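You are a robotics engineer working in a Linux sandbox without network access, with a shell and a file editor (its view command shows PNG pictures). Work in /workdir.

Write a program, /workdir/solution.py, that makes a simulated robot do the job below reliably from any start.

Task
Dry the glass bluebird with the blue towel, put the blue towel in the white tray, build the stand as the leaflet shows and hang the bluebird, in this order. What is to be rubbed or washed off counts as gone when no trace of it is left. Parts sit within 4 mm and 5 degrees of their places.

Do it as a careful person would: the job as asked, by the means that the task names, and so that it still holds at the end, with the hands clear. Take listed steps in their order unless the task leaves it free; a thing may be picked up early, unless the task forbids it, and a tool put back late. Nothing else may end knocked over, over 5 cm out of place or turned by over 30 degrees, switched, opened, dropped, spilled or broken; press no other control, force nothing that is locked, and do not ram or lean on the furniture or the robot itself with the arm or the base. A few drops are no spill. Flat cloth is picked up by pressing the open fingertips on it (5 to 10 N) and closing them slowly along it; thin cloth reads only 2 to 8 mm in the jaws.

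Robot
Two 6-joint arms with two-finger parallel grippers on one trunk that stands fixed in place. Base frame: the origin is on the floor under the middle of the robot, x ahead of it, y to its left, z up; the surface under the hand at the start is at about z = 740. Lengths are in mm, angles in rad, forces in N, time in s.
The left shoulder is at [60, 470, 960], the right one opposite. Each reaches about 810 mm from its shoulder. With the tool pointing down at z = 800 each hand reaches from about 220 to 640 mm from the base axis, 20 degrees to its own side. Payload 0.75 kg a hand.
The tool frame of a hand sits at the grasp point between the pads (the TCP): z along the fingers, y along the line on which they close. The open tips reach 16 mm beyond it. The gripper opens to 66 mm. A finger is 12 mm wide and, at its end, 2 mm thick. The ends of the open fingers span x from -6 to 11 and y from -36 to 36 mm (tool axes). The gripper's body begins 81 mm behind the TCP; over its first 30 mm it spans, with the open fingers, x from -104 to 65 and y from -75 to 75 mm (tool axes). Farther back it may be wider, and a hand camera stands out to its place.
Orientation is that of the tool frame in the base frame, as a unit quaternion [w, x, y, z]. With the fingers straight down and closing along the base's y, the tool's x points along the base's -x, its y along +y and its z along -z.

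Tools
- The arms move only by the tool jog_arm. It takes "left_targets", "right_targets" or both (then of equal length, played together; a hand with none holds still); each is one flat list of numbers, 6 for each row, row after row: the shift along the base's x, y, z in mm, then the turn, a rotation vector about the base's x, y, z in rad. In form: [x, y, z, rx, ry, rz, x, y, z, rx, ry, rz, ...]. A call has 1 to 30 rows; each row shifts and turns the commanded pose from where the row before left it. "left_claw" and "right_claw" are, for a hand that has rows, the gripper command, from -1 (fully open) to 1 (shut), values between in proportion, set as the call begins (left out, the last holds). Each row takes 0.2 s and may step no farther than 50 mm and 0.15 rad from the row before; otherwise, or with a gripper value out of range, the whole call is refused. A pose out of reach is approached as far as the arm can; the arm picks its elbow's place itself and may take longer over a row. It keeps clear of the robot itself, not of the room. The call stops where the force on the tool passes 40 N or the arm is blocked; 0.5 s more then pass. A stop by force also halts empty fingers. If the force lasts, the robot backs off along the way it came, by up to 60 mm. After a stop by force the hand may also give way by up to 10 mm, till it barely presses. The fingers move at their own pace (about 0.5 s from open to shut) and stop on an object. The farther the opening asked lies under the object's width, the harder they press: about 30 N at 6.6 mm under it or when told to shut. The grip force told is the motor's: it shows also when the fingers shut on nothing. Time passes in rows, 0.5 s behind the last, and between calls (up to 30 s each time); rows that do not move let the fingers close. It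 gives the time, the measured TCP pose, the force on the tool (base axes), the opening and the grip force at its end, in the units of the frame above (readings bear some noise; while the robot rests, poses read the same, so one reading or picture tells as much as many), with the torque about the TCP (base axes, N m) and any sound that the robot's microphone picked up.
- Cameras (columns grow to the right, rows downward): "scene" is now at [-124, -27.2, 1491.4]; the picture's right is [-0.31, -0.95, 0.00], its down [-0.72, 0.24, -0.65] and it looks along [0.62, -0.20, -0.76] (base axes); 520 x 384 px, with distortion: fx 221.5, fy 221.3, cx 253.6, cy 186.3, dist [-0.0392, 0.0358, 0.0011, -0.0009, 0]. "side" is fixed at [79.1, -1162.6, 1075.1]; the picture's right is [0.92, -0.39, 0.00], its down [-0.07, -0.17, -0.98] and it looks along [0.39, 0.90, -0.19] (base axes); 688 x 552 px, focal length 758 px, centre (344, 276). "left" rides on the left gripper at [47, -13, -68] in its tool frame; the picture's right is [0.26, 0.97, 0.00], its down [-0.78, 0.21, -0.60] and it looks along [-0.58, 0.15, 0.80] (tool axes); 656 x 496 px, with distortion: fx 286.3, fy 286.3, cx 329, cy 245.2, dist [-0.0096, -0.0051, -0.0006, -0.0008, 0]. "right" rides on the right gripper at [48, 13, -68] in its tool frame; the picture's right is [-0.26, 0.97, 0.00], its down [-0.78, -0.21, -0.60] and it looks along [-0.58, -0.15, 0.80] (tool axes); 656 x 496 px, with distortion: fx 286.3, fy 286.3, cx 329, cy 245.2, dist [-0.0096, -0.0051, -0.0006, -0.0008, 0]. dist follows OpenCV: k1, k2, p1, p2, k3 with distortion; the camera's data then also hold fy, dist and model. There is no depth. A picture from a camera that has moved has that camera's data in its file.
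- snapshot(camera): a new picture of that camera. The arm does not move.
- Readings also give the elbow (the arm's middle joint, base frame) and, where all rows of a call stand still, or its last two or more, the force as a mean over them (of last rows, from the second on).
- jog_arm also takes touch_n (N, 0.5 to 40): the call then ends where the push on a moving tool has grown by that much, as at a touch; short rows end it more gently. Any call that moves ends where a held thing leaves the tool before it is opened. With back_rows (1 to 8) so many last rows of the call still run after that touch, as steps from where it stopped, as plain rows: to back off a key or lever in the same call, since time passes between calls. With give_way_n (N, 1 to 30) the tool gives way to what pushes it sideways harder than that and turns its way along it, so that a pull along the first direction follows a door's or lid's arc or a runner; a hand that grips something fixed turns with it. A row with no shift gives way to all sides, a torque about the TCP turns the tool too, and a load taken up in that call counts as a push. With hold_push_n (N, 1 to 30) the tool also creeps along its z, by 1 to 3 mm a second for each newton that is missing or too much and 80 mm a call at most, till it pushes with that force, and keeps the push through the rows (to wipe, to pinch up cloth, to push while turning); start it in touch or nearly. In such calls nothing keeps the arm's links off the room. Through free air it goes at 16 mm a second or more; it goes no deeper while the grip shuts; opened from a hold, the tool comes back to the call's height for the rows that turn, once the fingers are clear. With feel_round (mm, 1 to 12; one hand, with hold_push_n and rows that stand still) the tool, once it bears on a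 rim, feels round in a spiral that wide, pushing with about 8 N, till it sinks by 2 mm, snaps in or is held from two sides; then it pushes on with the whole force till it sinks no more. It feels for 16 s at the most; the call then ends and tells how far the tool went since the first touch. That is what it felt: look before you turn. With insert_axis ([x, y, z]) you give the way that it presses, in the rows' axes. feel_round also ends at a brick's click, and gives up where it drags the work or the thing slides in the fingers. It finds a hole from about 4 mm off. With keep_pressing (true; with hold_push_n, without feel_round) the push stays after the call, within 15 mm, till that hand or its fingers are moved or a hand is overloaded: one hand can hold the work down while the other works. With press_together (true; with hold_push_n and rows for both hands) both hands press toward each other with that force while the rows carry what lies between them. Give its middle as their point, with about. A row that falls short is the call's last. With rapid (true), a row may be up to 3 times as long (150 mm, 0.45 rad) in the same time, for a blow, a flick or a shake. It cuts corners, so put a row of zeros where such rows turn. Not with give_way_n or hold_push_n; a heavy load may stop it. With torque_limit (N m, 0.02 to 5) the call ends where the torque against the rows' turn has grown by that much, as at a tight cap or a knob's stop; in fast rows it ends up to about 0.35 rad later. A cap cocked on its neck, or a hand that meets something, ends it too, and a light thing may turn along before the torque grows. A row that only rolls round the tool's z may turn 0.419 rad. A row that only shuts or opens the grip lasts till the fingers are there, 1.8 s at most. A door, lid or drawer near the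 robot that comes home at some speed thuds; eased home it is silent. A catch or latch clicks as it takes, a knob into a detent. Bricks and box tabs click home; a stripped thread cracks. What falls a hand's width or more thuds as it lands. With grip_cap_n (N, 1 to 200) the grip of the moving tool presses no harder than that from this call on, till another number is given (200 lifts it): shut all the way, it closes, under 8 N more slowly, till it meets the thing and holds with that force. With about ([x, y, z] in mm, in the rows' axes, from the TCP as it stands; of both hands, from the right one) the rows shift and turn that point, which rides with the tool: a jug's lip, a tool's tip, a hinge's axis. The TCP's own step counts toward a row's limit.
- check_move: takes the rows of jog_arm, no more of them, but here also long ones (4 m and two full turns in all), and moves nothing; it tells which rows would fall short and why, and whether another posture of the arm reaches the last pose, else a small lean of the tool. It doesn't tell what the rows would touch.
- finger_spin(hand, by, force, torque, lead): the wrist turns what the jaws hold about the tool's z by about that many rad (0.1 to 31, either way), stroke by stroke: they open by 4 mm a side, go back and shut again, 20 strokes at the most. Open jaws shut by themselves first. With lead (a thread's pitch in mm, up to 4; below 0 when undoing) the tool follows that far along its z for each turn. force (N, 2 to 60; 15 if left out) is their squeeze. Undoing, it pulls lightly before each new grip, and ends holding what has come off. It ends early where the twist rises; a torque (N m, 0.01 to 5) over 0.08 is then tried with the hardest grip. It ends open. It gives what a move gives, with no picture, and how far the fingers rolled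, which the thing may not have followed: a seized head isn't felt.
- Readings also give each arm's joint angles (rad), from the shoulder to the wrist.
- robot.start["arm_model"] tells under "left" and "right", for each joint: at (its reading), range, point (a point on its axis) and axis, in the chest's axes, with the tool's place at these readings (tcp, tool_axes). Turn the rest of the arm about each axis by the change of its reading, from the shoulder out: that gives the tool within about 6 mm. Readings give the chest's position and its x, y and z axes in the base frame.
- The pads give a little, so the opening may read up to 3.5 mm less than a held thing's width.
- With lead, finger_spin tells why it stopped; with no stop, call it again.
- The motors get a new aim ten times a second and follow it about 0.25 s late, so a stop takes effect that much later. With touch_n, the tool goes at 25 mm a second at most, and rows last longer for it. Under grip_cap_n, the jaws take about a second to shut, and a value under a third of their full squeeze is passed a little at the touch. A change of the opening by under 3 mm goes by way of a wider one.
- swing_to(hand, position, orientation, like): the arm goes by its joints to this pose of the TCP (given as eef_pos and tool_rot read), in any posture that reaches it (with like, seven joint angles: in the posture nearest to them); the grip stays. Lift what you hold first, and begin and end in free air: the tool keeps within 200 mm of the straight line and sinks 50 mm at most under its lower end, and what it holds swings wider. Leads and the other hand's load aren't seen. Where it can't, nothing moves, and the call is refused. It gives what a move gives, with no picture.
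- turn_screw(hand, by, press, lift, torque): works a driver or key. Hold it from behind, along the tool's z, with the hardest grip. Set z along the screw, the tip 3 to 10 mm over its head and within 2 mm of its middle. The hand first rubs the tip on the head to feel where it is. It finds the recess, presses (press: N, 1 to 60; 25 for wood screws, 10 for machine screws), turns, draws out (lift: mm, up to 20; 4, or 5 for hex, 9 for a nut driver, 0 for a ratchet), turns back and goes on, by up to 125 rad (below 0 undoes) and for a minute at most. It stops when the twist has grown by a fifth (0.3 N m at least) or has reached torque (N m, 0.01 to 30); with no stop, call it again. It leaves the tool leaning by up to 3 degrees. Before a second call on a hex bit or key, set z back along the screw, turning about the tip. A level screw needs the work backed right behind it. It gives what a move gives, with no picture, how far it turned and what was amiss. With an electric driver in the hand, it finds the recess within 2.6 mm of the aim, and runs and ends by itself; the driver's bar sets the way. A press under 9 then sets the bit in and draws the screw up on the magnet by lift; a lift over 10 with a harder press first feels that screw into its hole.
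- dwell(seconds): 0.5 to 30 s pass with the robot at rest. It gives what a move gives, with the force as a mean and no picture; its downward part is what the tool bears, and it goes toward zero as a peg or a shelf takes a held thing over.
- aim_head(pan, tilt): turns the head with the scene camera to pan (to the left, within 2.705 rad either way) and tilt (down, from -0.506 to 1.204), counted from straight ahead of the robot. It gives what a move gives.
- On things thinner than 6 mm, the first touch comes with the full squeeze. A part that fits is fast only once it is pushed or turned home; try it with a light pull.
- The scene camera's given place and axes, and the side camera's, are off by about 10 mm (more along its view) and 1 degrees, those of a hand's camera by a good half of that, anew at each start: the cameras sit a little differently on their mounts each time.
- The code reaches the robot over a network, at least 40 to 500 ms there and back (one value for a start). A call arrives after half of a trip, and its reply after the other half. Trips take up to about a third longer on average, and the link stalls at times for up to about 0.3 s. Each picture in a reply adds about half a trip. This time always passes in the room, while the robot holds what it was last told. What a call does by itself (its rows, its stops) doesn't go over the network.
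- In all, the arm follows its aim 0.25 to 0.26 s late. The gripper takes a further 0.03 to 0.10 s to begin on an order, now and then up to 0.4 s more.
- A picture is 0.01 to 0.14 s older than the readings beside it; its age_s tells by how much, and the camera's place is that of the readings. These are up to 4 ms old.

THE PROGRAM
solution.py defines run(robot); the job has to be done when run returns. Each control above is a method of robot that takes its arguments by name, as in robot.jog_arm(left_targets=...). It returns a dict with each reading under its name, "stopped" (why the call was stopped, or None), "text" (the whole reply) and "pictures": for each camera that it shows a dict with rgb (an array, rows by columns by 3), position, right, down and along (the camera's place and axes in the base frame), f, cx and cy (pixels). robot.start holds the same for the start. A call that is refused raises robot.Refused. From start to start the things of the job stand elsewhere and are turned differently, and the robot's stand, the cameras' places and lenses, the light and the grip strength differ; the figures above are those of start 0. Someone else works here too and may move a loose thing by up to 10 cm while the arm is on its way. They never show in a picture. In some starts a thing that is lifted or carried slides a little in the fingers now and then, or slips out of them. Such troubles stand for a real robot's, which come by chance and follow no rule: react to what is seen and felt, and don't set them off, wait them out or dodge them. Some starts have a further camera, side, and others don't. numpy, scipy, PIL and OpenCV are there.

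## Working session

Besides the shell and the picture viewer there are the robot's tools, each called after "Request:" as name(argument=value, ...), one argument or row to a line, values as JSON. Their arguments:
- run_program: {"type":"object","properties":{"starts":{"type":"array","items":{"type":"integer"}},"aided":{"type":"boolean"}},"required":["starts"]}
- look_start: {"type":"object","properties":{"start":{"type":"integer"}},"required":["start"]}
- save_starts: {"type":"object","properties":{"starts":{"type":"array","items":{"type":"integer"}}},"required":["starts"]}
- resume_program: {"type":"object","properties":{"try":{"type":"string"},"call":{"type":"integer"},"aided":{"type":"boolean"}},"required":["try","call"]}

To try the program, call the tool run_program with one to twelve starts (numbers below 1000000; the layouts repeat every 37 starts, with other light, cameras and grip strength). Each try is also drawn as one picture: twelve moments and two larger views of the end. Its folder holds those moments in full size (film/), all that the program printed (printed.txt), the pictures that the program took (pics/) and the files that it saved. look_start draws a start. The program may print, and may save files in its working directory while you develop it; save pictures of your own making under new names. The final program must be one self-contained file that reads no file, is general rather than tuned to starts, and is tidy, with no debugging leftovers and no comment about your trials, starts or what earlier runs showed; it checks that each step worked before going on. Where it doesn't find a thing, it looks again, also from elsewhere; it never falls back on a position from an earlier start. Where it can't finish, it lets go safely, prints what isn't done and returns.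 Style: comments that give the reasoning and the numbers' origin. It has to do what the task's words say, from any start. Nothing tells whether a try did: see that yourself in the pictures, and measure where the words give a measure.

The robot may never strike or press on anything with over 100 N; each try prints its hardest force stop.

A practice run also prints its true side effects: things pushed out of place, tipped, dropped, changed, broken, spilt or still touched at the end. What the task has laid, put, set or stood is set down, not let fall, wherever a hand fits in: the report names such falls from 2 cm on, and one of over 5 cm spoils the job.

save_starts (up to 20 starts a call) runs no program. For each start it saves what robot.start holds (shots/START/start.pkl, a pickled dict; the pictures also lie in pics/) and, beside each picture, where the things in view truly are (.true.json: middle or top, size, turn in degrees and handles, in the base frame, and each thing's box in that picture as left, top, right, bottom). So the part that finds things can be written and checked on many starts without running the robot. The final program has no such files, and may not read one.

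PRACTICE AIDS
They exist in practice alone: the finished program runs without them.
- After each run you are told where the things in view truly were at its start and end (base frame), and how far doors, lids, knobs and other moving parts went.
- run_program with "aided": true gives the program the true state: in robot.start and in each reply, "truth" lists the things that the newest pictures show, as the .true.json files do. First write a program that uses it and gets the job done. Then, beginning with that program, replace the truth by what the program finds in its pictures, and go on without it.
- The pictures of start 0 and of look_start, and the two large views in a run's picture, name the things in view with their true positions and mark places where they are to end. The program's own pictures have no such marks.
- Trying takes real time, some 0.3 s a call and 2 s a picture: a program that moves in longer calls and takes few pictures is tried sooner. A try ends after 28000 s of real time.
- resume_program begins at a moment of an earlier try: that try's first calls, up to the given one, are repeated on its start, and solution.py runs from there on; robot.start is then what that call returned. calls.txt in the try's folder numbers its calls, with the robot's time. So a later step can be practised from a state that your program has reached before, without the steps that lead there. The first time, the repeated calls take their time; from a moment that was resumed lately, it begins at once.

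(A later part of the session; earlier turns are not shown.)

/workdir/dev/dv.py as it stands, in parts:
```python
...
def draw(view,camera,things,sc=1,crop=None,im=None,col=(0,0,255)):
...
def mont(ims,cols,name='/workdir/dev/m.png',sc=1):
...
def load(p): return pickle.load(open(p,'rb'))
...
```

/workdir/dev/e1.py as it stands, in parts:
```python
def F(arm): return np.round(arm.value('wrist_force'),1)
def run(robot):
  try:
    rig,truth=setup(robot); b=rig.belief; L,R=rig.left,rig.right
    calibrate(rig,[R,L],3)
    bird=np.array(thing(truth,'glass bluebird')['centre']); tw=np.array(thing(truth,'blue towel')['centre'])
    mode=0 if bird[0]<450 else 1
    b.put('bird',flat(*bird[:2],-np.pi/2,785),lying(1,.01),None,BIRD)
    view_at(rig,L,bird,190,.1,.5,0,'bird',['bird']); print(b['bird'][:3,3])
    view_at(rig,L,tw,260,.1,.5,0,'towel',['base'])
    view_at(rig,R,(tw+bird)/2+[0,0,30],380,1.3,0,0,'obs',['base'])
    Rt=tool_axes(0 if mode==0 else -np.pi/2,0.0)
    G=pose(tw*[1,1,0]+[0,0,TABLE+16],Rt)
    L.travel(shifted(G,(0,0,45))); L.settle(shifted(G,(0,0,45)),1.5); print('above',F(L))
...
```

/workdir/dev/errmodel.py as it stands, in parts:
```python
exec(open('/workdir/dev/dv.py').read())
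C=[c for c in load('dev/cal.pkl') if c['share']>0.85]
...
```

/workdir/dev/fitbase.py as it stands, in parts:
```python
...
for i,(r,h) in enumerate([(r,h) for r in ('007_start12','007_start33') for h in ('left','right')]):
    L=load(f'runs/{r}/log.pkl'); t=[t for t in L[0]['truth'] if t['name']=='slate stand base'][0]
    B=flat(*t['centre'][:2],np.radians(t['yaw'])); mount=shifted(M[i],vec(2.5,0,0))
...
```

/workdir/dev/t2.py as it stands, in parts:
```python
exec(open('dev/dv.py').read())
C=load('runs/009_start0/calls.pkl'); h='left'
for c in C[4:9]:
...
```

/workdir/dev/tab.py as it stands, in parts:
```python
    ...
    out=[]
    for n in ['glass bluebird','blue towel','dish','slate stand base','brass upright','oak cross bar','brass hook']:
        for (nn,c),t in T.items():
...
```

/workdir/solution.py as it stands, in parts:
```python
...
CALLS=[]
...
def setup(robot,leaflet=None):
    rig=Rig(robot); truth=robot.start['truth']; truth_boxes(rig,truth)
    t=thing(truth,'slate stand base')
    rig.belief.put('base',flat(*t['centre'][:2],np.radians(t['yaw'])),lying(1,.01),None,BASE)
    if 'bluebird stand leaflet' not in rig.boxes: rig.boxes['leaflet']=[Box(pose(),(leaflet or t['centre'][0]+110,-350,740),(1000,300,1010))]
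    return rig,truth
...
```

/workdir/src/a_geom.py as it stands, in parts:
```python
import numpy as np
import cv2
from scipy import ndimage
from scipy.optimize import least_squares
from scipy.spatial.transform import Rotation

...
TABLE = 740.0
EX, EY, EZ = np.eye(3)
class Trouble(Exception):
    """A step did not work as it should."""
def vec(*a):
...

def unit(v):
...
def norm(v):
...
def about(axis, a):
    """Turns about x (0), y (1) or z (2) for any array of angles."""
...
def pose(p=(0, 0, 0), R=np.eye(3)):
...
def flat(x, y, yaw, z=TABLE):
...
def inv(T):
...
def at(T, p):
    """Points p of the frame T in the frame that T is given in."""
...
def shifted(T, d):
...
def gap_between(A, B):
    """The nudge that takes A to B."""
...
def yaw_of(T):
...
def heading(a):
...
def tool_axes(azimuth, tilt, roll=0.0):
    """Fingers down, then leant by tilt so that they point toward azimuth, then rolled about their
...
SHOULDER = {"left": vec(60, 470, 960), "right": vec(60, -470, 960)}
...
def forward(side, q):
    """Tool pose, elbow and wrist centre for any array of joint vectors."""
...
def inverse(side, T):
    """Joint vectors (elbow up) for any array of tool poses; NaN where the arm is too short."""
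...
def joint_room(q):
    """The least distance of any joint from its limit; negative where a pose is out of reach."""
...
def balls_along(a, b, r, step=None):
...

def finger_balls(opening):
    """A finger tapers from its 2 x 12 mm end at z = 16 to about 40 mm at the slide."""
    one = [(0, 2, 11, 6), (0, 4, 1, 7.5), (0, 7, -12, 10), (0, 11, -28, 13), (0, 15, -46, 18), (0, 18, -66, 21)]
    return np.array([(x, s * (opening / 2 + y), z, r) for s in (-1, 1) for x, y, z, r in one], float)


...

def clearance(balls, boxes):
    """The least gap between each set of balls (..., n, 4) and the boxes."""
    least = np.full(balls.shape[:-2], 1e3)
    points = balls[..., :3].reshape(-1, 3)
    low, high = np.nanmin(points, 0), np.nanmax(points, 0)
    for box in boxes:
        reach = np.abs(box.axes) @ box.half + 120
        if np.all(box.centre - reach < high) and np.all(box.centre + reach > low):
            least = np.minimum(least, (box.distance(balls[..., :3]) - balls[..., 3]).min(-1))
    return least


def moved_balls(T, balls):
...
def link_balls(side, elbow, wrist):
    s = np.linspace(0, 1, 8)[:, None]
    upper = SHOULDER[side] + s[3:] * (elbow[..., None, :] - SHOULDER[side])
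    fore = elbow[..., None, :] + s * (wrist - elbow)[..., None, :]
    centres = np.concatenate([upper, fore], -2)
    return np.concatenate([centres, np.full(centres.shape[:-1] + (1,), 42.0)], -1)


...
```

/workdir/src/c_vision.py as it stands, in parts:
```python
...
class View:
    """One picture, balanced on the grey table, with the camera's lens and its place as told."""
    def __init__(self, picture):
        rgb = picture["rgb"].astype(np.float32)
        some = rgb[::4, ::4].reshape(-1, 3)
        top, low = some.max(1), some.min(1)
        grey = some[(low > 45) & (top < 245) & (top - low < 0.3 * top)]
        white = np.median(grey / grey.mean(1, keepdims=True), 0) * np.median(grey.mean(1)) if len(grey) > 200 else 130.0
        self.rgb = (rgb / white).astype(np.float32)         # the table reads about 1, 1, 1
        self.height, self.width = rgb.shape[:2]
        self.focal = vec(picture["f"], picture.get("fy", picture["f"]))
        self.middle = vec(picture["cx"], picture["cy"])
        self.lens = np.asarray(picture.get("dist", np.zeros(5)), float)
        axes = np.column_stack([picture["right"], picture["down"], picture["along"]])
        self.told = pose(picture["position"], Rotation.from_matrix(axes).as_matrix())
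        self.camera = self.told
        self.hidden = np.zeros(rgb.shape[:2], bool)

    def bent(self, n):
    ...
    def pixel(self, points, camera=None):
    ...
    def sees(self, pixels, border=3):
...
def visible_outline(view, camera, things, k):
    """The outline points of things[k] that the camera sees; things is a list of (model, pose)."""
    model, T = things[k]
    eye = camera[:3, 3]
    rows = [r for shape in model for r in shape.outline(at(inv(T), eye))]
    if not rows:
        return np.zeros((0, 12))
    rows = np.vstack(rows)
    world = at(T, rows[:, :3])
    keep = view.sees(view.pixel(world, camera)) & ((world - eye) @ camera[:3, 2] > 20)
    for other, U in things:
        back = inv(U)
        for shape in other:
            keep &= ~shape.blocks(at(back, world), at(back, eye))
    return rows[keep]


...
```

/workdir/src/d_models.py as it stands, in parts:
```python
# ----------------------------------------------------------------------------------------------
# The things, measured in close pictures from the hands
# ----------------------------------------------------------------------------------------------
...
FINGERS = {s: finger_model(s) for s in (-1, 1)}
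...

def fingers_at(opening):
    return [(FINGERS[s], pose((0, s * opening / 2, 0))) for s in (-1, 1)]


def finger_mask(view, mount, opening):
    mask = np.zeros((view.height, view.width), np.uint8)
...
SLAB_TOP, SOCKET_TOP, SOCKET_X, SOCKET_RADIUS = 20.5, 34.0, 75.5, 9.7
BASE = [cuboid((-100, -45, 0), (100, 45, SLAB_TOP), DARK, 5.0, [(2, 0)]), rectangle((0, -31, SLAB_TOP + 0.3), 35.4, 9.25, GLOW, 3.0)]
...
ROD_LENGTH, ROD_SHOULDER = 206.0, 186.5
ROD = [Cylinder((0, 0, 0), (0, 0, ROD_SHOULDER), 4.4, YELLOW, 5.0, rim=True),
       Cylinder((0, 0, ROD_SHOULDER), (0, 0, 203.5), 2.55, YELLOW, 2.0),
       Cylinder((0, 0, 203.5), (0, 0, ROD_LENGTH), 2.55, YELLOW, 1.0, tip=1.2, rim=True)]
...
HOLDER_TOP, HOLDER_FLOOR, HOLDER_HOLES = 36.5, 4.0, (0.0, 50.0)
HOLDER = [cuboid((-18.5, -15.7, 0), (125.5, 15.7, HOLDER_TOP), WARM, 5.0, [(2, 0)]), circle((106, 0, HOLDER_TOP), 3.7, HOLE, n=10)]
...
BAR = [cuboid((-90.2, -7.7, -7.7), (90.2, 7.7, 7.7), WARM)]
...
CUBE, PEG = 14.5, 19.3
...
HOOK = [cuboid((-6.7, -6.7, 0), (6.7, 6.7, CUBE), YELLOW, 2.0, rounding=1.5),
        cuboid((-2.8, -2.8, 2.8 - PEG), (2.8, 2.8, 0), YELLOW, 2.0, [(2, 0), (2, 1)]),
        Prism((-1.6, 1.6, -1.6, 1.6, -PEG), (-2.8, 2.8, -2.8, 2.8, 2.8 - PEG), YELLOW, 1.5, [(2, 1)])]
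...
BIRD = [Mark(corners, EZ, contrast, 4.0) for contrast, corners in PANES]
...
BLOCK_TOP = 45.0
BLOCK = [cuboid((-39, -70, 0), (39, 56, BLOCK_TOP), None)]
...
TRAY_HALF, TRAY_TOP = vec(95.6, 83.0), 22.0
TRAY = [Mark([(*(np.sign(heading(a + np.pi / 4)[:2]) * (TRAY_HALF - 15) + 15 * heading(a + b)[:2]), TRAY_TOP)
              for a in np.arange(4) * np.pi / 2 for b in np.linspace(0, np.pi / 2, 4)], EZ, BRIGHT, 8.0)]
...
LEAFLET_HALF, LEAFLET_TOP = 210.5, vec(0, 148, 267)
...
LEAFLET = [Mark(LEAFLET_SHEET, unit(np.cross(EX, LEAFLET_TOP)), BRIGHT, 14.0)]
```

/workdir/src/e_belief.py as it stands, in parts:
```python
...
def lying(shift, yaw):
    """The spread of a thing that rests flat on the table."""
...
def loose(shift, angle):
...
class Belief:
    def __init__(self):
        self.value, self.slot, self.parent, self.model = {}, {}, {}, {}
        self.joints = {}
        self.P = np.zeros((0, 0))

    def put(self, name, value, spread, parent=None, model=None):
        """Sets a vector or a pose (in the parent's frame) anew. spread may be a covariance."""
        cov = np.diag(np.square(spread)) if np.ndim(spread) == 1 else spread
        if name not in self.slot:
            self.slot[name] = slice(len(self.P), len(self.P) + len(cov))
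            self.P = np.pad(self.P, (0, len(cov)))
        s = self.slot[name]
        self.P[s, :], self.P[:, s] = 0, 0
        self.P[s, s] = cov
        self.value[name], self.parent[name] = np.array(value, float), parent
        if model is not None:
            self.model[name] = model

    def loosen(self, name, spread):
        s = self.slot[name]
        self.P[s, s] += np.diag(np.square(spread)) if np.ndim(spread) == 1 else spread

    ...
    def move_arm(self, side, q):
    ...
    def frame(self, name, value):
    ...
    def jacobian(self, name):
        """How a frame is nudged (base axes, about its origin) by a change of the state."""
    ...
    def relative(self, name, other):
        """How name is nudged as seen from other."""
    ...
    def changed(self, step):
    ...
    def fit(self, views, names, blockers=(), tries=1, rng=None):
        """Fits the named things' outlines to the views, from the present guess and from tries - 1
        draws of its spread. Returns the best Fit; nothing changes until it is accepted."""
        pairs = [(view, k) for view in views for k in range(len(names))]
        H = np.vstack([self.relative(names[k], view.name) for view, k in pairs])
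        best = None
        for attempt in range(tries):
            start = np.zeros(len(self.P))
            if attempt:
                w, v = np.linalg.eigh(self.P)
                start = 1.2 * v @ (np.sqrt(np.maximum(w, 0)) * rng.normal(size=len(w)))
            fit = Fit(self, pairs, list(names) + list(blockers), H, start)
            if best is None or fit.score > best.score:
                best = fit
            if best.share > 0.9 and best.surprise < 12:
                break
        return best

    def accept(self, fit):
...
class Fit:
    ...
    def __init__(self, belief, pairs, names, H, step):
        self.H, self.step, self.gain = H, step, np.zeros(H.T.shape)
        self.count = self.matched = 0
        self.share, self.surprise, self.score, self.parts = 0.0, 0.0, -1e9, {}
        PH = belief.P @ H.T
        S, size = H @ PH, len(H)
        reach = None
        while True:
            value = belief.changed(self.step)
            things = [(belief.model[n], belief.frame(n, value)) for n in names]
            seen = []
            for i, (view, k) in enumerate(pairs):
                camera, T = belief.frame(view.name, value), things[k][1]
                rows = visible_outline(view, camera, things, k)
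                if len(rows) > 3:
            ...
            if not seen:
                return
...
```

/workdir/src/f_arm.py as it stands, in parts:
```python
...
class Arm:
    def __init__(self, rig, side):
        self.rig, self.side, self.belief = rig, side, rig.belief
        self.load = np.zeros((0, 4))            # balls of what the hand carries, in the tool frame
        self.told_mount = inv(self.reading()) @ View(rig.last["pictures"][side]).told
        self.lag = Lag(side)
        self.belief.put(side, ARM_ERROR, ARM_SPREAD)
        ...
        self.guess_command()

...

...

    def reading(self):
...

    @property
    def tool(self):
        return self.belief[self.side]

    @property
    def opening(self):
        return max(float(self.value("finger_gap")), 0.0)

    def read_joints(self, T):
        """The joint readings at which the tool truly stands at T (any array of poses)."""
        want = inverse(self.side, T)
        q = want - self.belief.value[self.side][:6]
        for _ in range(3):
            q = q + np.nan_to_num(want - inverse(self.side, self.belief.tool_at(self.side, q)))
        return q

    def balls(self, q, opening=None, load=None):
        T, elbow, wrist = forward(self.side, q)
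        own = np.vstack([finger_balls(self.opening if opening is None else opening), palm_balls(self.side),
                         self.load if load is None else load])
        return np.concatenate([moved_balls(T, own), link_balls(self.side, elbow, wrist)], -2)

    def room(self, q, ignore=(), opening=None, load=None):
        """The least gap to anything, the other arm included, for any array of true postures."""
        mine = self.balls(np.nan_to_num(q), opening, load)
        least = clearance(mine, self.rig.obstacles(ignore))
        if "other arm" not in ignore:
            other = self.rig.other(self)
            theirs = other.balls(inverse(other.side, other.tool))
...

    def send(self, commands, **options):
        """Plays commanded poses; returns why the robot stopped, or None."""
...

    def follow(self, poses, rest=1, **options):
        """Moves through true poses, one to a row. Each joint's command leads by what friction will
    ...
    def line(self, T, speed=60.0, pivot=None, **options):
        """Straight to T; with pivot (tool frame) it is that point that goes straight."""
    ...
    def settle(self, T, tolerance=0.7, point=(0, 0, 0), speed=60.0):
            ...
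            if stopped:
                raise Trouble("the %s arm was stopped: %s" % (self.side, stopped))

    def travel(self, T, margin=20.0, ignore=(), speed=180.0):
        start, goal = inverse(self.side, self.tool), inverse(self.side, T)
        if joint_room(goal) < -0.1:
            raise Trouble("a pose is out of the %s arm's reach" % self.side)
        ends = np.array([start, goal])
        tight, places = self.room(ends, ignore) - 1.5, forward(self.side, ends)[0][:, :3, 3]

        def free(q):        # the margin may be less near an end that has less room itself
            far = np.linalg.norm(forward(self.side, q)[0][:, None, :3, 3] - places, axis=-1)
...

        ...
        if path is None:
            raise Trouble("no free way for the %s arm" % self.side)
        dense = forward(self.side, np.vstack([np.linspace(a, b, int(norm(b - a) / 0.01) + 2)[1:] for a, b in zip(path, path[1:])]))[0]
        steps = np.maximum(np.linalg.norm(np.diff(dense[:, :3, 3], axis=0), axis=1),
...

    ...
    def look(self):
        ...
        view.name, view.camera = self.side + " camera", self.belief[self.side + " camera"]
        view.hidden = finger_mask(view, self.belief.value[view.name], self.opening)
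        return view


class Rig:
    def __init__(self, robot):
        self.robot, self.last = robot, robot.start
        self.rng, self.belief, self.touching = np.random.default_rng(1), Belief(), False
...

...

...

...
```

```bash
cd /workdir; cp -r src /tmp/src_ctx2; python3 - <<'E'
import re
p='src/a_geom.py'; s=open(p).read()
a=s.index('def finger_balls'); b=s.index('def clearance')
s=s[:a]+'''# A finger tapers from its 2 x 10 mm end at z = 16 to about 40 mm at the slide; y counts from the pad.
FINGER_BALLS = np.vstack([balls_along((x0, y, z), (x1, y, z), r, 1.7 * r) for x0, x1, y, z, r in (
    (0, 7.5, 1.3, 14.2, 1.9), (-0.5, 7.3, 2.6, 10, 2.7), (-1.5, 7.4, 4.1, 4.5, 3.6), (-3, 7.4, 6, -2.5, 4.8),
    (-4, 7.6, 8.4, -11, 6.3), (-6, 8.3, 11.2, -21, 8.2), (-6, 8, 17, -35, 13), (-3, 5, 18, -52, 17), (0, 0, 18, -68, 21))])


def finger_balls(opening):
    one = FINGER_BALLS + (0, opening / 2, 0, 0)
    return np.vstack([one, one * (1, -1, 1, 1)])


def palm_balls(side):
    """The slide (150 mm wide), the bracket on the -x side, the motor and the hand's camera."""
    y = -13 if side == "left" else 13
    return np.vstack([balls_along((0, -58, -101), (0, 58, -101), 28, 24), balls_along((-35, 0, -114), (-80, 0, -110), 33, 24),
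                      balls_along((0, 0, -130), (0, 0, -200), 40), balls_along((49, y, -73), (40, y, -95), 21)])


class Box:
    def __init__(self, low, high, T=np.eye(4)):
        low, high = np.asarray(low, float), np.asarray(high, float)
        self.frame, self.half = T @ pose((low + high) / 2), (high - low) / 2

    def moved(self, T):
        return Box(-self.half, self.half, T @ self.frame)

    def distance(self, p):
        d = np.abs((p - self.frame[:3, 3]) @ self.frame[:3, :3]) - self.half
        return np.linalg.norm(np.maximum(d, 0), axis=-1) + np.minimum(d.max(-1), 0)

    def blocks(self, points, eye):
        """Whether it lies between eye and points (arrays that broadcast)."""
        a, d = (points - self.frame[:3, 3]) @ self.frame[:3, :3], (eye - points) @ self.frame[:3, :3] + 1e-9
        t0, t1 = (-self.half - a) / d, (self.half - a) / d
        return np.minimum(t0, t1).max(-1).clip(0) < np.maximum(t0, t1).min(-1).clip(None, 1)

    def balls(self):
        r = max(self.half.min(), self.half.max() / 10)
        inner = np.maximum(self.half - r, 0)
        grid = np.stack(np.meshgrid(*[np.linspace(-h, h, int(np.ceil(h / r)) + 1) for h in inner]), -1).reshape(-1, 3)
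        return np.c_[at(self.frame, grid), np.full(len(grid), 1.15 * r)]


def balls_block(balls, points, eye):
    """Whether any of the balls lies between eye and points (arrays that broadcast)."""
    d = eye - points
    length = np.linalg.norm(d, axis=-1, keepdims=True)
    d = d / length
    along = d @ balls[:, :3].T - (d * points).sum(-1, keepdims=True)
    square = (balls[:, :3] ** 2).sum(1) + (points ** 2).sum(-1, keepdims=True) - 2 * points @ balls[:, :3].T
    return ((square - along ** 2 < balls[:, 3] ** 2) & (along > -0.5 * balls[:, 3]) & (along < length)).any(-1)


'''+s[b:]
s=s.replace('''        reach = np.abs(box.axes) @ box.half + 120
        if np.all(box.centre - reach < high) and np.all(box.centre + reach > low):
''','''        centre, reach = box.frame[:3, 3], np.abs(box.frame[:3, :3]) @ box.half + 90
        if np.all(centre - reach < high) and np.all(centre + reach > low):
''')
s=s.replace("np.full(centres.shape[:-1] + (1,), 42.0)","np.full(centres.shape[:-1] + (1,), 46.0)")
open(p,'w').write(s)

p='src/c_vision.py'; s=open(p).read()
s=s.replace('''        self.hidden = np.zeros(rgb.shape[:2], bool)
''','''        self.hidden = np.zeros(rgb.shape[:2], bool)         # by the camera's own fingers
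        self.arms = np.zeros((0, 4))                        # balls of the robot that may stand in the way
''')
s=s.replace('''& ((world - eye) @ camera[:3, 2] > 20)
''','''& ((world - eye) @ camera[:3, 2] > 20) & ~balls_block(view.arms, world, eye)
''')
open(p,'w').write(s)
E
cat > src/d_things.py <<'E'


# ----------------------------------------------------------------------------------------------
# How the things can be held. A grasp is the tool's pose in the thing's frame.
# ----------------------------------------------------------------------------------------------
PAD_X = 3.5         # the middle of the pads, along the tool's x


class Grasps:
    """Each entry: the point between the pads, the line on which they close, the way the fingers
    point, how far the tips reach past that point, the thing's width there, and a cost."""

    def __init__(self, entries):
        poses, rest = [], []
        for point, closing, way, depth, width, cost in entries:
            for y in (unit(closing), -unit(closing)):
                R = np.column_stack([np.cross(y, way), y, way])
                poses.append(pose(point - R @ (PAD_X, 0, 16 - depth), R))
                rest.append((width, cost))
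        self.poses = np.array(poses)
        self.widths, self.costs = np.array(rest).T


def degrees(*a):
    return np.radians(np.arange(*a))


def rod_grasps():
    return Grasps([(vec(0, 0, height), heading(a + np.pi / 2), np.sin(tilt) * heading(a) - np.cos(tilt) * EZ, 10, 9.5, 0.4 * abs(tilt - 1.3))
                   for a in degrees(0, 360, 15) for tilt in degrees(45, 106, 15) for height in (110,)])


def bar_grasps():
    return Grasps([(vec(x, 0, 0), EY, np.sin(tilt) * EX - up * np.cos(tilt) * EZ, 4.5 - 1.5 * abs(tilt), 15.6, 0.5 * abs(tilt) + abs(x) / 60)
                   for tilt in degrees(-70, 71, 10) for x in (-40, -20, 0, 20, 40) for up in (-1, 1)])


def hook_grasps():
    return Grasps([(vec(0, 0, 8), EX, np.sin(tilt) * EY - np.cos(tilt) * EZ, 4, 13.6, 0.3 * abs(tilt)) for tilt in degrees(-180, 180, 10)])


def bird_grasps():
    """Across the tail's root: one pad in the notch behind it (x = -7), one on the belly (x = 36.5)."""
    return Grasps([(vec(14.7, -29, 2.5), EX, np.sin(tilt) * EY - np.cos(tilt) * EZ, 1.5, 43.5, abs(tilt - 0.3)) for tilt in degrees(-20, 21, 10)])


def base_grasps():
    """The slab is too wide for the jaws. So one pad goes on a socket's rim and the other, with the
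    tool leant by 12 degrees, 11 mm lower on the slab's long side; that also bears a torque."""
    entries, lean, width = [], np.radians(12), 58.0
    for x, side, tilt in itertools.product((-SOCKET_X, SOCKET_X), (-1, 1), degrees(-50, 51, 10)):
        closing = vec(0, side * np.cos(lean), -np.sin(lean))
        way = np.sin(tilt) * EX - np.cos(tilt) * vec(0, side * np.sin(lean), np.cos(lean))
        rim = vec(x, -side * SOCKET_RADIUS, SOCKET_TOP)
        entries.append((rim + closing * width / 2, closing, way, (10 - 5 * abs(np.sin(tilt))) / np.cos(tilt), width, 0.5 * abs(tilt)))
    return Grasps(entries)


class Kind:
    def __init__(self, edges=(), solids=(), grasps=None):
        self.edges, self.solids, self.grasps = edges, solids, grasps
        self.balls = np.vstack([np.zeros((0, 4))] + [box.balls() for box in solids])


SHEET_FRAME = pose(R=about(0, -np.arctan2(LEAFLET_TOP[1], LEAFLET_TOP[2])))
KINDS = {
    "base": Kind(BASE, [Box((-100, -45, 0), (100, 45, SLAB_TOP))]
                 + [Box((x - 9.7, -9.7, SLAB_TOP), (x + 9.7, 9.7, SOCKET_TOP)) for x in (-SOCKET_X, SOCKET_X)], base_grasps()),
    "upright": Kind(ROD, [Box((-4.5, -4.5, z), (4.5, 4.5, z + ROD_LENGTH / 2)) for z in (0, ROD_LENGTH / 2)], rod_grasps()),
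    "holder": Kind(HOLDER, [Box((-19, -16, 0), (126, 16, HOLDER_TOP))]),
    "bar": Kind(BAR, [Box((x, -8, -8), (x + 90, 8, 8)) for x in (-90, 0)], bar_grasps()),
    "hook": Kind(HOOK, [Box((-6.7, -6.7, 0), (6.7, 6.7, CUBE)), Box((-3, -3, -PEG), (3, 3, 0)), Box((-1.5, -43, 0), (1.5, -6.7, 7.5))], hook_grasps()),
    "bird": Kind(BIRD, [Box((-53, -12, 0), (47, 36, 5)), Box((-8, 36, 0), (22, 66, 5)), Box((-7, 66, 1), (6, 82, 4)),
                        Box((-3, -46, 0), (33, -12, 5)), Box((-25, -82, 0), (33, -46, 5))], bird_grasps()),
    "block": Kind(BLOCK, [Box((-39, -70, 0), (39, 56, BLOCK_TOP))]),
    "tray": Kind(TRAY, [Box((*-TRAY_HALF, 0), (*TRAY_HALF, TRAY_TOP + 2))]),
    "towel": Kind((), [Box((-75, -85, 0), (75, 85, 25))]),
    "leaflet": Kind(LEAFLET, [Box((-LEAFLET_HALF, -3, 0), (LEAFLET_HALF, 60, norm(LEAFLET_TOP)), SHEET_FRAME)]),
}
KINDS.update({"finger%+d" % s: Kind(FINGERS[s]) for s in (-1, 1)})


def kind_of(name):
    return KINDS[name.split()[-1]]
E
python3 - <<'E'
p='/workdir/src/a_geom.py'; s=open(p).read()
s=s.replace('import numpy as np\nimport cv2\n','import itertools\n\nimport cv2\nimport numpy as np\n').replace('from scipy.optimize import least_squares\n','')
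open(p,'w').write(s)
p='/workdir/src/d_models.py'; s=open(p).read()
s=s.replace('''def fingers_at(opening):
    return [(FINGERS[s], pose((0, s * opening / 2, 0))) for s in (-1, 1)]


''','')
open(p,'w').write(s)
p='/workdir/src/e_belief.py'; s=open(p).read()
s=s.replace('''        self.value, self.slot, self.parent, self.model = {}, {}, {}, {}
        self.joints = {}
''','''        self.value, self.slot, self.parent, self.joints = {}, {}, {}, {}
''').replace('parent=None, model=None):','parent=None):').replace('''        if model is not None:
            self.model[name] = model
''','').replace('(belief.model[n], belief.frame(n, value))','(kind_of(n).edges, belief.frame(n, value))')
s=s.replace('''    def loosen(self, name, spread):
''','''    def attach(self, name, parent):
        """From now on the thing moves with parent (None: it stays put). What is known of it is kept."""
        J = self.jacobian(name) if parent is None else self.relative(name, parent)
        outer = np.eye(4) if parent is None else self[parent]
        change = np.eye(len(self.P))
        change[self.slot[name]] = np.kron(np.eye(2), outer[:3, :3].T) @ J
        self.value[name], self.parent[name], self.P = inv(outer) @ self[name], parent, change @ self.P @ change.T

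    def loosen(self, name, spread):
''')
open(p,'w').write(s)

p='/workdir/src/f_arm.py'; s=open(p).read()
s=s[:s.index('\n\nclass Rig:')]
s=s.replace('''        self.load = np.zeros((0, 4))            # balls of what the hand carries, in the tool frame
''','''        self.held = None
''')
a=s.index('    def balls(self, q'); b=s.index('    def send(self')
s=s[:a]+'''    @property
    def other(self):
        return self.rig.right if self.side == "left" else self.rig.left

    @property
    def posture(self):
        return inverse(self.side, self.tool)

    def balls(self, q, opening=None, load=True):
        T, elbow, wrist = forward(self.side, q)
        own = [finger_balls(self.opening if opening is None else opening), palm_balls(self.side)]
        if load and self.held:
            own.append(moved_balls(self.belief.value[self.held], kind_of(self.held).balls))
        return np.concatenate([moved_balls(T, np.vstack(own)), link_balls(self.side, elbow, wrist)], -2)

    def room(self, q, ignore=(), opening=None, load=True):
        """The least gap to anything, the other arm included, for any array of true postures."""
        mine = self.balls(np.nan_to_num(q), opening, load)
        least = clearance(mine, self.rig.obstacles(ignore))
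        if "other arm" not in ignore:
            theirs = self.other.balls(self.other.posture)
            flat_ = mine.reshape(-1, 4)
            square = (flat_[:, :3] ** 2).sum(1)[:, None] + (theirs[:, :3] ** 2).sum(1) - 2 * flat_[:, :3] @ theirs[:, :3].T
            gaps = (np.sqrt(np.maximum(square, 0)) - theirs[:, 3]).min(1) - flat_[:, 3]
            least = np.minimum(least, gaps.reshape(mine.shape[:-1]).min(-1) - 8)
        return np.where(joint_room(q) < -0.1, -1e3, least)

'''+s[b:]
s=s.replace('start, goal = inverse(self.side, self.tool), inverse(self.side, T)','start, goal = self.posture, inverse(self.side, T)')
s=s.replace('''        view.hidden = finger_mask(view, self.belief.value[view.name], self.opening)
''','''        view.hidden = finger_mask(view, self.belief.value[view.name], self.opening)
        view.arms = self.other.balls(self.other.posture, load=False)
''')
open(p,'w').write(s)
E
cat > src/g_rig.py <<'E'


# ----------------------------------------------------------------------------------------------
# The robot as a whole: what stands in its way, and looking
# ----------------------------------------------------------------------------------------------
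ROOM = {"table": Box((150, -1500, 600), (1200, 900, TABLE)), "platform": Box((-400, -700, 600), (185, 700, 835))}


class Rig:
    def __init__(self, robot):
        self.robot, self.last = robot, robot.start
        self.rng, self.belief, self.touching = np.random.default_rng(1), Belief(), False
        self.left, self.right = Arm(self, "left"), Arm(self, "right")

    def call(self, name, **arguments):
        self.last = getattr(self.robot, name)(**arguments)
        for arm in (self.left, self.right):
            q = inverse(arm.side, arm.reading())
            if np.isfinite(q).all():
                self.belief.move_arm(arm.side, q)
        return self.last

    def things(self):
        return [name for name in self.belief.value if name.split()[-1] in KINDS and kind_of(name).solids]

    def obstacles(self, ignore=()):
        boxes = [box for name, box in ROOM.items() if name not in ignore]
        for name in self.things():
            if name not in ignore and name not in (self.left.held, self.right.held):
                boxes += [box.moved(self.belief[name]) for box in kind_of(name).solids]
        return boxes

    def viewpoints(self, arm, points, distance, worth=None, through=(), margin=22.0):
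        """Tool poses, best first, from which the hand's camera has the points in free sight, from
        not much farther than distance. worth rates the lines from the points to the camera;
        through names the things that the points belong to."""
        points, n = np.reshape(points, (-1, 3)), 6000
        mount, lens = self.belief.value[arm.side + " camera"], arm.lens
        lens.hidden = finger_mask(lens, mount, arm.opening)
        # Draw the tool's axes about the outward direction, and the spot in the picture.
        out = points.mean(0) - SHOULDER[arm.side]
        R = tool_axes(np.arctan2(out[1], out[0]) + self.rng.normal(size=n) * 0.9, self.rng.uniform(-0.3, 1.9, n), self.rng.uniform(-2.9, 2.9, n))
        spot = self.rng.uniform((-0.55, -0.6, 1), (0.55, 0.4, 1), (n, 3))
        far = distance * np.exp(self.rng.uniform(0, 0.8, n))
        sight = (R @ (unit(spot) @ mount[:3, :3].T)[..., None])[..., 0] * far[:, None]
        T = pose(points.mean(0) - sight - R @ mount[:3, 3], R)
        q = inverse(arm.side, T)
        keep = (joint_room(q) > 0.03) & (sight[:, 2] < 0.25 * far)
        T, q, sight, far = T[keep], q[keep], sight[keep], far[keep]
        cameras = T @ mount
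        eyes = cameras[:, None, :3, 3]
        pixels = lens.pixel((points - eyes) @ cameras[:, :3, :3], np.eye(4))
        seen = np.all([lens.sees(pixels + d) for d in ((25, 0), (-25, 0), (0, 25), (0, -25))], 0)
        seen &= ~balls_block(arm.other.balls(arm.other.posture, load=False), points, eyes)
        for box in self.obstacles(("table", *through)):
            seen &= ~box.blocks(points, eyes)
        score = 4 * seen.mean(1) - np.log(far / distance) - 0.12 * np.linalg.norm(q - arm.posture, axis=1)
        score += worth(-sight) if worth else -sight[:, 2] / far
        best = [k for k in np.argsort(-score)[:400] if seen[k].any()]
        for k in range(0, len(best), 50):
            yield from T[best[k:k + 50]][arm.room(q[best[k:k + 50]]) > margin]

    def view(self, arm, points, distance, worth=None, through=(), margin=22.0):
        for T in itertools.islice(self.viewpoints(arm, points, distance, worth, through, margin), 0, 60, 12):
            if arm.travel(T, margin):
                return arm.look()
        return None

    def match(self, view, name, tries=2):
        """Corrects the belief by the thing's edges in the view, if they are where they should be."""
        near = [other for other in self.things() if other != name]
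        fit = self.belief.fit([view], [name], near, tries, self.rng)
        good = fit.count >= 12 and fit.share > 0.62 and fit.surprise < 40
        if good:
            self.belief.accept(fit)
        return good
E
python3 - <<'E'
p='/workdir/src/f_arm.py'; s=open(p).read()
s=s.replace('''        self.told_mount = inv(self.reading()) @ View(rig.last["pictures"][side]).told
''','''        self.lens = View(rig.last["pictures"][side])
        self.told_mount = inv(self.reading()) @ self.lens.told
''')
s=s.replace('''    def travel(self, T, margin=20.0, ignore=(), speed=180.0):
        start, goal = self.posture, inverse(self.side, T)
        if joint_room(goal) < -0.1:
            raise Trouble("a pose is out of the %s arm's reach" % self.side)
        ends = np.array([start, goal])
        tight, places = self.room(ends, ignore) - 1.5, forward(self.side, ends)[0][:, :3, 3]
''','''    def travel(self, T, margin=20.0, ignore=(), speed=180.0):
        """To T through free air; tells whether there was a way."""
        start, goal = self.posture, inverse(self.side, T)
        ends = np.array([start, goal])
        tight, places = self.room(ends, ignore) - 1.5, forward(self.side, ends)[0][:, :3, 3]
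        if tight[1] < -1.5:
            return False
''').replace('''            raise Trouble("no free way for the %s arm" % self.side)
''','''            return False
''').replace('''            raise Trouble("the %s arm was stopped: %s" % (self.side, stopped))

    def jaws''','''            raise Trouble("the %s arm was stopped: %s" % (self.side, stopped))
        return True

    def jaws''')
open(p,'w').write(s)
E
cat > dev/aid.py <<'E'

import pickle, copy, time
np.set_printoptions(precision=1,suppress=True,linewidth=170)
LOG=[]; CALLS=[]; TAG=['']
def thing(truth,n): return [t for t in truth if t['name']==n][0]
_look=Arm.look
def look(self):
    v=_look(self)
    LOG.append(dict(name=TAG[0],side=self.side,jpg=cv2.imencode('.png',np.clip(v.rgb*110,0,255).astype(np.uint8))[1],view={k:x for k,x in v.__dict__.items() if k not in('rgb','hidden','maps')},opening=self.opening,
       value=copy.deepcopy(self.belief.value),parent=dict(self.belief.parent),joints=dict(self.belief.joints),slot=dict(self.belief.slot),P=self.belief.P.astype(np.float32),clock=self.rig.last['clock'],fits=[]))
    v.entry=LOG[-1]
    return v
Arm.look=look
_fit=Belief.fit
def fit(self,views,names,*a,**k):
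    f=_fit(self,views,names,*a,**k)
    if hasattr(views[0],'entry'):
        val=self.changed(f.step)
        views[0].entry['fits'].append(dict(names=list(names),share=f.share,count=f.count,surprise=f.surprise,camera=self.frame(views[0].name,val),poses=[self.frame(n,val) for n in names]))
    return f
Belief.fit=fit
_call=Rig.call
def call(self,name,**a):
    o=_call(self,name,**a)
    CALLS.append(dict(name=name,tag=TAG[0],args=a,reply={k:v for k,v in o.items() if k!='pictures'},cmd={x.side:x.command.copy() for x in (self.left,self.right)},tool={x.side:x.tool for x in (self.left,self.right)}))
    return o
Rig.call=call
def save(): pickle.dump(LOG,open('log.pkl','wb')); pickle.dump(CALLS,open('calls.pkl','wb'))
def F(arm): return np.round(arm.value('wrist_force'),1)
def true_poses(truth):
    out={}
    for t in truth:
        n=t['name']; c=np.array(t.get('centre',t.get('top',[0,0,0])),float); yaw=np.radians(t.get('yaw',0))
        R=about(2,yaw)@about(0,np.radians(t.get('tilt',0)))
        if n=='slate stand base': out['base']=flat(*c[:2],yaw)
        if n=='glass bluebird': out['bird']=flat(*c[:2],yaw,785); out['block']=flat(*c[:2],yaw)
        if n=='dish': out['tray']=flat(*c[:2],yaw)
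        if n=='blue towel': out['towel']=flat(*c[:2],0)
        if n=='oak cross bar': out['bar']=pose(c,R)
        if n=='brass hook': out['hook']=pose(c-R@vec(0,-18,-1),R)
        if n=='bluebird stand leaflet': out['leaflet']=flat(*(c-R@vec(0,96,0))[:2],yaw)
    u=sorted([t['centre'] for t in truth if t['name']=='brass upright'],key=lambda c:-c[1])
    for k,c in enumerate(u): out['%s upright'%('first','second')[k]]=flat(*c[:2],0,744)
    if u: out['holder']=flat(*u[0][:2],-np.pi/2)
    return out
def calibrate(rig,arms,n=4):
    b=rig.belief
    for arm in arms:
        h=arm.side; TAG[0]='fing'
        for g in (45,66):
            arm.jaws(g); v=arm.look(); v.hidden[:]=False
            names=['%s finger%+d'%(h,s) for s in (-1,1)]
            for s,nm in zip((-1,1),names): b.put(nm,pose((0,s*arm.opening/2,0)),loose(.05,.0005),h)
            b.accept(b.fit([v],names,tries=6,rng=rig.rng))
        home=arm.tool; TAG[0]='cal'; used=[]
        for k in range(n):
            pts=at(b['base'],[(x,y,22) for x in (-90,90) for y in (-40,40)])
            v=rig.view(arm,pts,230,lambda s: 0.7*unit(s)[:,2]+2*np.min([np.linalg.norm(unit(s)-u,axis=1) for u in used]+[np.ones(len(s))],0),['base'],45 if k==0 else 30)
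            used.append(unit(v.camera[:3,3]-b['base'][:3,3])); ok=rig.match(v,'base',20); print('cal',h[0],ok,end=' ')
        arm.travel(home)
    print()
def setup(robot,leaflet=None):
    rig=Rig(robot); P=true_poses(robot.start['truth'])
    if 'leaflet' not in P: P['leaflet']=flat(P['base'][0,3]+115,P['base'][1,3]-30,-np.pi/2)
    for n,T in P.items():
        if n=='hook': rig.belief.put(n,T,loose(2,.06))
        elif 'upright' in n: rig.belief.put(n,T,vec(1,1,.5,.01,.01,.001))
        else: rig.belief.put(n,T,lying(1,.012))
    return rig
E
cat > dev/e2.py <<'E'
def run(robot):
  try:
    rig=setup(robot); b=rig.belief; L,R=rig.left,rig.right
    calibrate(rig,[R,L],3)
    g=KINDS['base'].grasps
    for stage in range(2):
        B=b['base']; best=None
        for arm in (L,R):
            for sgn in (-1,1):
                turns=sgn*np.radians(np.arange(0,91,5)); path=np.array([shifted(B@pose(R=about(2,a)),(-25*min(abs(a)/.6,1) if stage==0 else 0,0,0)) for a in turns])
                if stage and sgn!=first: continue
                T=path[:,None]@g.poses; q=inverse(arm.side,T); ok=joint_room(q)>0.02
                ok&=arm.room(q,('base','other arm','towel'),66)>1
                n=np.cumprod(ok,0).sum(0)-g.costs; k=n.argmax()
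                if best is None or n[k]>best[0]: best=(n[k],arm,k,path[:np.cumprod(ok,0).sum(0)[k]],sgn)
        n,arm,k,path,first=best; G=g.poses[k]; print(arm.side,k,len(path),G[:3,2],first)
        pre=B@G@pose((0,0,-35)); TAG[0]='base'
        print(arm.travel(pre)); arm.settle(pre,1.5); v=arm.look(); print(rig.match(v,'base'))
        v=rig.view(arm.other,at(b['base']@G,(0,0,10)),200,lambda s:-abs(unit(s)[:,2]-.4),['base']); 
        if v: rig.match(v,'base')
        arm.line(b['base']@G,40); arm.settle(b['base']@G,1.0); print('in',gap_between(b['base']@G,arm.tool)[:3],F(arm)); arm.other.look()
        rig.touching=True; arm.jaws(0); print('gap',arm.opening,arm.value('grasp_force'),gap_between(b['base']@G,arm.tool)[:3],F(arm)); arm.other.look()
        oth=arm.other; oth.travel(pose((300,400 if oth is L else -560,1050),tool_axes(0,0)))
        for i in range(0,len(path),6):
            T=path[i:i+7]@G; print(arm.follow(T),np.round(gap_between(T[-1],arm.tool)*vec(1,1,1,57,57,57),1),arm.opening,F(arm),arm.value('wrist_torque'))
        b.put('base',flat(*(arm.tool@inv(G))[:2,3],yaw_of(arm.tool@inv(G))),lying(4,.06)); want=b['base']
        arm.look(); arm.jaws(66); arm.line(arm.tool@pose((0,0,-40))); rig.touching=False
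        v=rig.view(arm,at(b['base'],[(x,y,22) for x in (-90,90) for y in (-40,40)]),200,None,['base']); print(rig.match(v,'base',20),np.round(gap_between(want,b['base'])*vec(1,1,1,57,57,57),1))
  finally: save()
E
cat >> dev/dv.py <<'E'
_relog=relog
def pic(l): return l['rgb'] if 'rgb' in l else cv2.imdecode(l['jpg'],1)
def relog(l,final=None):
    l=dict(l); l['rgb']=pic(l); v,b=_relog(l,final)
    if not hasattr(v,'arms'): v.arms=np.zeros((0,4))
    return v,b
E
cat > dev/show.py <<'E'
exec(open('/workdir/dev/dv.py').read())
import sys
# usage: show.py RUN cols scale [tags or index ranges a:b]  (draws the fits)
L=load('/workdir/runs/%s/log.pkl'%sys.argv[1]); want=sys.argv[4:]
def pick(k,l):
    for w in want:
        if w==l['name'] or w==str(k): return True
        if ':' in w:
            a,b=w.split(':'); 
            if k in range(len(L))[int(a) if a else None:int(b) if b else None]: return True
    return not want
ims=[]
for k,l in enumerate(L):
    if not pick(k,l): continue
    v,b=relog(l); im=np.clip(v.rgb[...,::-1]*135,0,255).astype(np.uint8).copy(); txt='%d %s %s'%(k,l['name'],l['side'][0])
    for j,f in enumerate(l.get('fits',[])):
        if not os.environ.get('RAW'): draw(v,f['camera'],[(kind_of(n).edges,T) for n,T in zip(f['names'],f['poses'])],im=im,col=(0,255,0) if f['share']>.62 else (0,0,255))
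        cv2.putText(im,'%s %.2f/%d/%.0f'%(f['names'][0],f['share'],f['count'],f['surprise']),(5,485-22*j),0,.7,(0,255,255),2)
    ims.append(cv2.putText(im,txt,(5,20),0,.7,(0,0,255),2))
mont(ims,int(sys.argv[2]),sc=float(sys.argv[3]))
E
dev/mk.sh e2; python3 -c "
exec(open('/workdir/dev/dv.py').read())
print({n:(len(k.balls),k.grasps and len(k.grasps.poses)) for n,k in KINDS.items()}, len(FINGER_BALLS), len(palm_balls('left')))"
```

```text
{'base': (58, 88), 'upright': (20, 240), 'holder': (10, None), 'bar': (12, 300), 'hook': (36, 72), 'bird': (242, 10), 'block': (6, None), 'tray': (56, None), 'towel': (42, None), 'leaflet': (35, None), 'finger-1': (0, None), 'finger+1': (0, None)} 24 14
```

Request:
run_program(
  starts=[17,34],
  aided=true,
)

```text
start 17: the program ran to its end; ended at 145 s after 69 calls; force stops 3, the hardest at 48 N; side effects: none; picture: runs/011_start17/film.png
truly, at the start (base frame, mm): blue towel middle [333.0, -50.0, 748.0], its own corners [[266.0, 31.0, 746.0], [266.0, -132.0, 750.0], [405.0, -121.0, 748.0], [405.0, 21.0, 755.0]], 83% lying open; glass bluebird middle [441.0, 120.0, 787.0], turned -90.0 degrees; dish top [340.0, -359.0, 744.0], turned -85.0 degrees; slate stand base middle [496.0, -60.0, 757.0], turned 105.0 degrees; brass upright middle [545.0, -280.0, 847.0], turned -90.0 degrees; brass upright middle [545.0, -330.0, 847.0], turned -90.0 degrees; oak cross bar middle [491.0, -383.0, 748.0], turned -85.0 degrees; brass hook middle [538.0, -506.0, 746.0], turned -23.0 degrees; heart case middle [325.0, -655.0, 748.0], turned -90.0 degrees; mailer left front ear middle [294.0, -879.0, 741.0], turned to -0.0 degrees (shut 90.0, open 0.0); mailer left inner wall middle [390.0, -783.0, 741.0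], turned to 0.0 degrees (shut 90.0, open 0.0); mailer left wall top middle [390.0, -823.0, 741.0], turned to 0.0 degrees (shut 90.0, open 0.0); mailer left outer wall middle [390.0, -864.0, 741.0], turned to -0.0 degrees (shut 90.0, open 0.0); wax pot middle [420.0, -655.0, 748.0], turned -90.0 degrees; bluebird stand leaflet middle [707.0, -52.0, 873.0], turned -94.0 degrees; mailer front wall middle [293.0, -1000.0, 741.0], turned to -0.0 degrees (shut 90.0, open 0.0)
truly, at the end (base frame, mm): blue towel middle [310.0, -31.0, 748.0], its own corners [[217.0, 24.0, 748.0], [276.0, -134.0, 754.0], [397.0, -74.0, 744.0], [352.0, 61.0, 756.0]], 85% lying open; glass bluebird middle [441.0, 120.0, 787.0], turned -90.0 degrees; dish top [340.0, -359.0, 744.0], turned -85.0 degrees; slate stand base middle [485.0, -28.0, 757.0], turned 70.0 degrees; brass upright middle [545.0, -280.0, 847.0], turned -90.0 degrees; brass upright middle [545.0, -330.0, 847.0], turned -90.0 degrees; oak cross bar middle [491.0, -383.0, 748.0], turned -85.0 degrees; brass hook middle [538.0, -506.0, 746.0], turned -23.0 degrees; bluebird stand leaflet middle [707.0, -52.0, 873.0], turned -94.0 degrees; white tray middle [340.0, -359.0, 752.0], turned -85.0 degrees
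truly, parts that move: mailer left front ear turns from 90 (shut) to 0 (open) degrees: -0 at the start, -0 to -0 on the way, -0 at the end; mailer left inner wall turns from 90 (shut) to 0 (open) degrees: 0 at the start, 0 to 0 on the way, 0 at the end; mailer left wall top turns from 90 (shut) to 0 (open) degrees: 0 at the start, 0 to 0 on the way, 0 at the end; mailer left outer wall turns from 90 (shut) to 0 (open) degrees: -0 at the start, -0 to -0 on the way, -0 at the end; mailer front wall turns from 90 (shut) to 0 (open) degrees: -0 at the start, -0 to -0 on the way, -0 at the end
cal r True cal r True cal r True cal l True cal l True cal l True 
right 32 19 [ 0.  -0.2 -1. ] -1
True
True
in [ 0.7 -0.2  0.5] [ 0.7  1.3 -0.1]
gap 57.9 21.9 [ 0.5 -0.4  0.8] [5.3 3.7 1. ]
None [ 12.1 -14.6   1.2  -0.5  -0.2  -0.8] 55.8 [13.5  5.9 -0.6] [0.08, 0.37, 0.11]
stopped in row 9 (right hand): the held thing left the tool; the commanded pose is now the measured one [-5.   6.1  3.5 -0.  -0.1  0.8] 0.0 [3.9 4.4 0.5] [0.03, 0.13, 0.01]
None [-0.7 -1.  -2.8 -0.3  0.4  0. ] 0.0 [-10.4 -14.5   3. ] [0.15, -0.18, 0.11]
None [-1.4 -1.9 -3.7 -0.2  0.4  0. ] 0.0 [13.2 17.9 -5.2] [-0.15, 0.18, -0.03]
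False [0. 0. 0. 0. 0. 0.]
right 10 19 [ 0.   0.2 -1. ] -1
True
False
in [ 0.2 -1.4 -1.6] [-10.4 -11.2   4.2]
gap 0.0 17.1 [-1.8 -9.4 -5.6] [2.2 2.2 2.2]
stopped in row 8 (right hand): the force on the tool passed its limit at 44 N (the readings are from after the stop); the commanded pose is now the measured one [  8.3 -45.9  -5.7  -2.8   3.1   8.3] 0.0 [1.4 1.3 2. ] [0.0, -0.26, -0.05]
stopped in row 4 (right hand): the force on the tool passed its limit at 48 N (the readings are from after the stop); the commanded pose is now the measured one [ -2.1 -85.   -5.5  -2.3   4.6  29.8] 0.0 [ 0.2 -0.9  1.6] [0.05, -0.23, 0.0]
stopped in row 4 (right hand): the force on the tool passed its limit at 40 N (the readings are from after the stop); the commanded pose is now the measured one [ -31.5 -106.7   -9.5   -1.4    5.9   49.8] 0.0 [ 7.   6.7 -4.7] [0.2, -0.09, -0.03]
None [-1.1 -3.   4.5  0.7  0.5 -0.2] 0.0 [-11.8 -16.6   2.7] [0.28, -0.07, 0.08]
False [0. 0. 0. 0. 0. 0.]

start 34: the program ran to its end; ended at 128 s after 74 calls; force stops 0; side effects: none; picture: runs/011_start34/film.png
truly, at the start (base frame, mm): blue towel middle [383.0, -50.0, 748.0], its own corners [[316.0, 31.0, 746.0], [316.0, -132.0, 750.0], [455.0, -121.0, 748.0], [455.0, 21.0, 755.0]], 83% lying open; glass bluebird middle [491.0, 120.0, 787.0], turned -90.0 degrees; dish top [387.0, -343.0, 744.0], turned -86.0 degrees; slate stand base middle [562.0, -83.0, 757.0], turned 74.0 degrees; brass upright middle [595.0, -280.0, 847.0], turned -90.0 degrees; brass upright middle [595.0, -330.0, 847.0], turned -90.0 degrees; oak cross bar middle [728.0, -427.0, 748.0], turned 8.0 degrees; brass hook middle [526.0, -294.0, 746.0], turned 162.0 degrees; white tray middle [387.0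, -343.0, 752.0], turned -86.0 degrees; wax pot middle [470.0, -655.0, 748.0], turned -90.0 degrees; heart case middle [375.0, -655.0, 748.0], turned -90.0 degrees; buffer middle [560.0, -655.0, 748.0], turned -90.0 degrees; bluebird stand leaflet middle [808.0, -155.0, 873.0], turned -100.0 degrees
truly, at the end (base frame, mm): blue towel middle [360.0, -21.0, 750.0], its own corners [[267.0, 26.0, 746.0], [333.0, -121.0, 762.0], [439.0, -42.0, 766.0], [399.0, 71.0, 754.0]], 76% lying open; glass bluebird middle [491.0, 120.0, 787.0], turned -90.0 degrees; dish top [387.0, -343.0, 744.0], turned -86.0 degrees; slate stand base middle [516.0, -52.0, 757.0], turned 24.0 degrees; brass upright middle [595.0, -280.0, 847.0], turned -90.0 degrees; brass upright middle [595.0, -330.0, 847.0], turned -90.0 degrees; oak cross bar middle [728.0, -427.0, 748.0], turned 8.0 degrees; brass hook middle [526.0, -294.0, 746.0], turned 162.0 degrees; white tray middle [387.0, -343.0, 752.0], turned -86.0 degrees; bluebird stand leaflet middle [808.0, -155.0, 873.0], turned -100.0 degrees
cal r True cal r True cal r True cal l True cal l True cal l True 
right 13 19 [ 0.2  0.2 -1. ] -1
True
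True
in [-0.6 -0.7 -1.6] [24.8 12.8 -6.9]
gap 57.5 20.7 [-1.  -1.4 -1.5] [21.8 12.6 -2.4]
None [-1.6  5.4 -1.   0.3 -0.9  3.6] 57.5 [17.2 12.2 -1.5] [-0.16, -0.05, 0.41]
None [ 4.1 -3.4 -0.6  0.1 -0.6  1.1] 55.2 [12.7  7.8 -2.9] [-0.22, -0.32, 0.1]
stopped in row 7 (right hand): the held thing left the tool; the commanded pose is now the measured one [ 15.6 -26.4   3.6   0.4  -0.3  10.4] 0.3 [ 4.1  4.9 -1.1] [0.11, -0.17, 0.02]
None [ 11.7 -15.    3.3   0.1  -0.5  -1.7] 0.3 [-6.6 -9.5  4.9] [0.22, -0.07, 0.06]
False [0. 0. 0. 0. 0. 0.]
right 56 19 [ 0.2  0.2 -1. ] -1
True
False
in [-0.2 -0.6 -1.5] [21.4 14.6 -6.5]
gap 0.0 16.3 [ 0.3 -1.2  1. ] [20.  12.7 -4.8]
None [ 2.   1.4  0.2  0.1 -0.4  0.2] 0.0 [18.6 13.3 -5.7] [-0.05, 0.19, -0.03]
None [ 1.   1.2  1.2 -0.1 -0.3  0.3] 0.0 [15.5 12.6 -6.6] [-0.01, 0.1, -0.04]
None [ 1.1  0.8  0.  -0.4 -0.1 -0.1] 0.0 [-6.  -4.7  2.2] [0.04, -0.02, 0.03]
None [ 1.7  0.2 -0.2 -0.1 -0.3  0.1] 0.0 [15.2 15.3 -6.4] [-0.25, 0.2, -0.11]
False [0. 0. 0. 0. 0. 0.]
```

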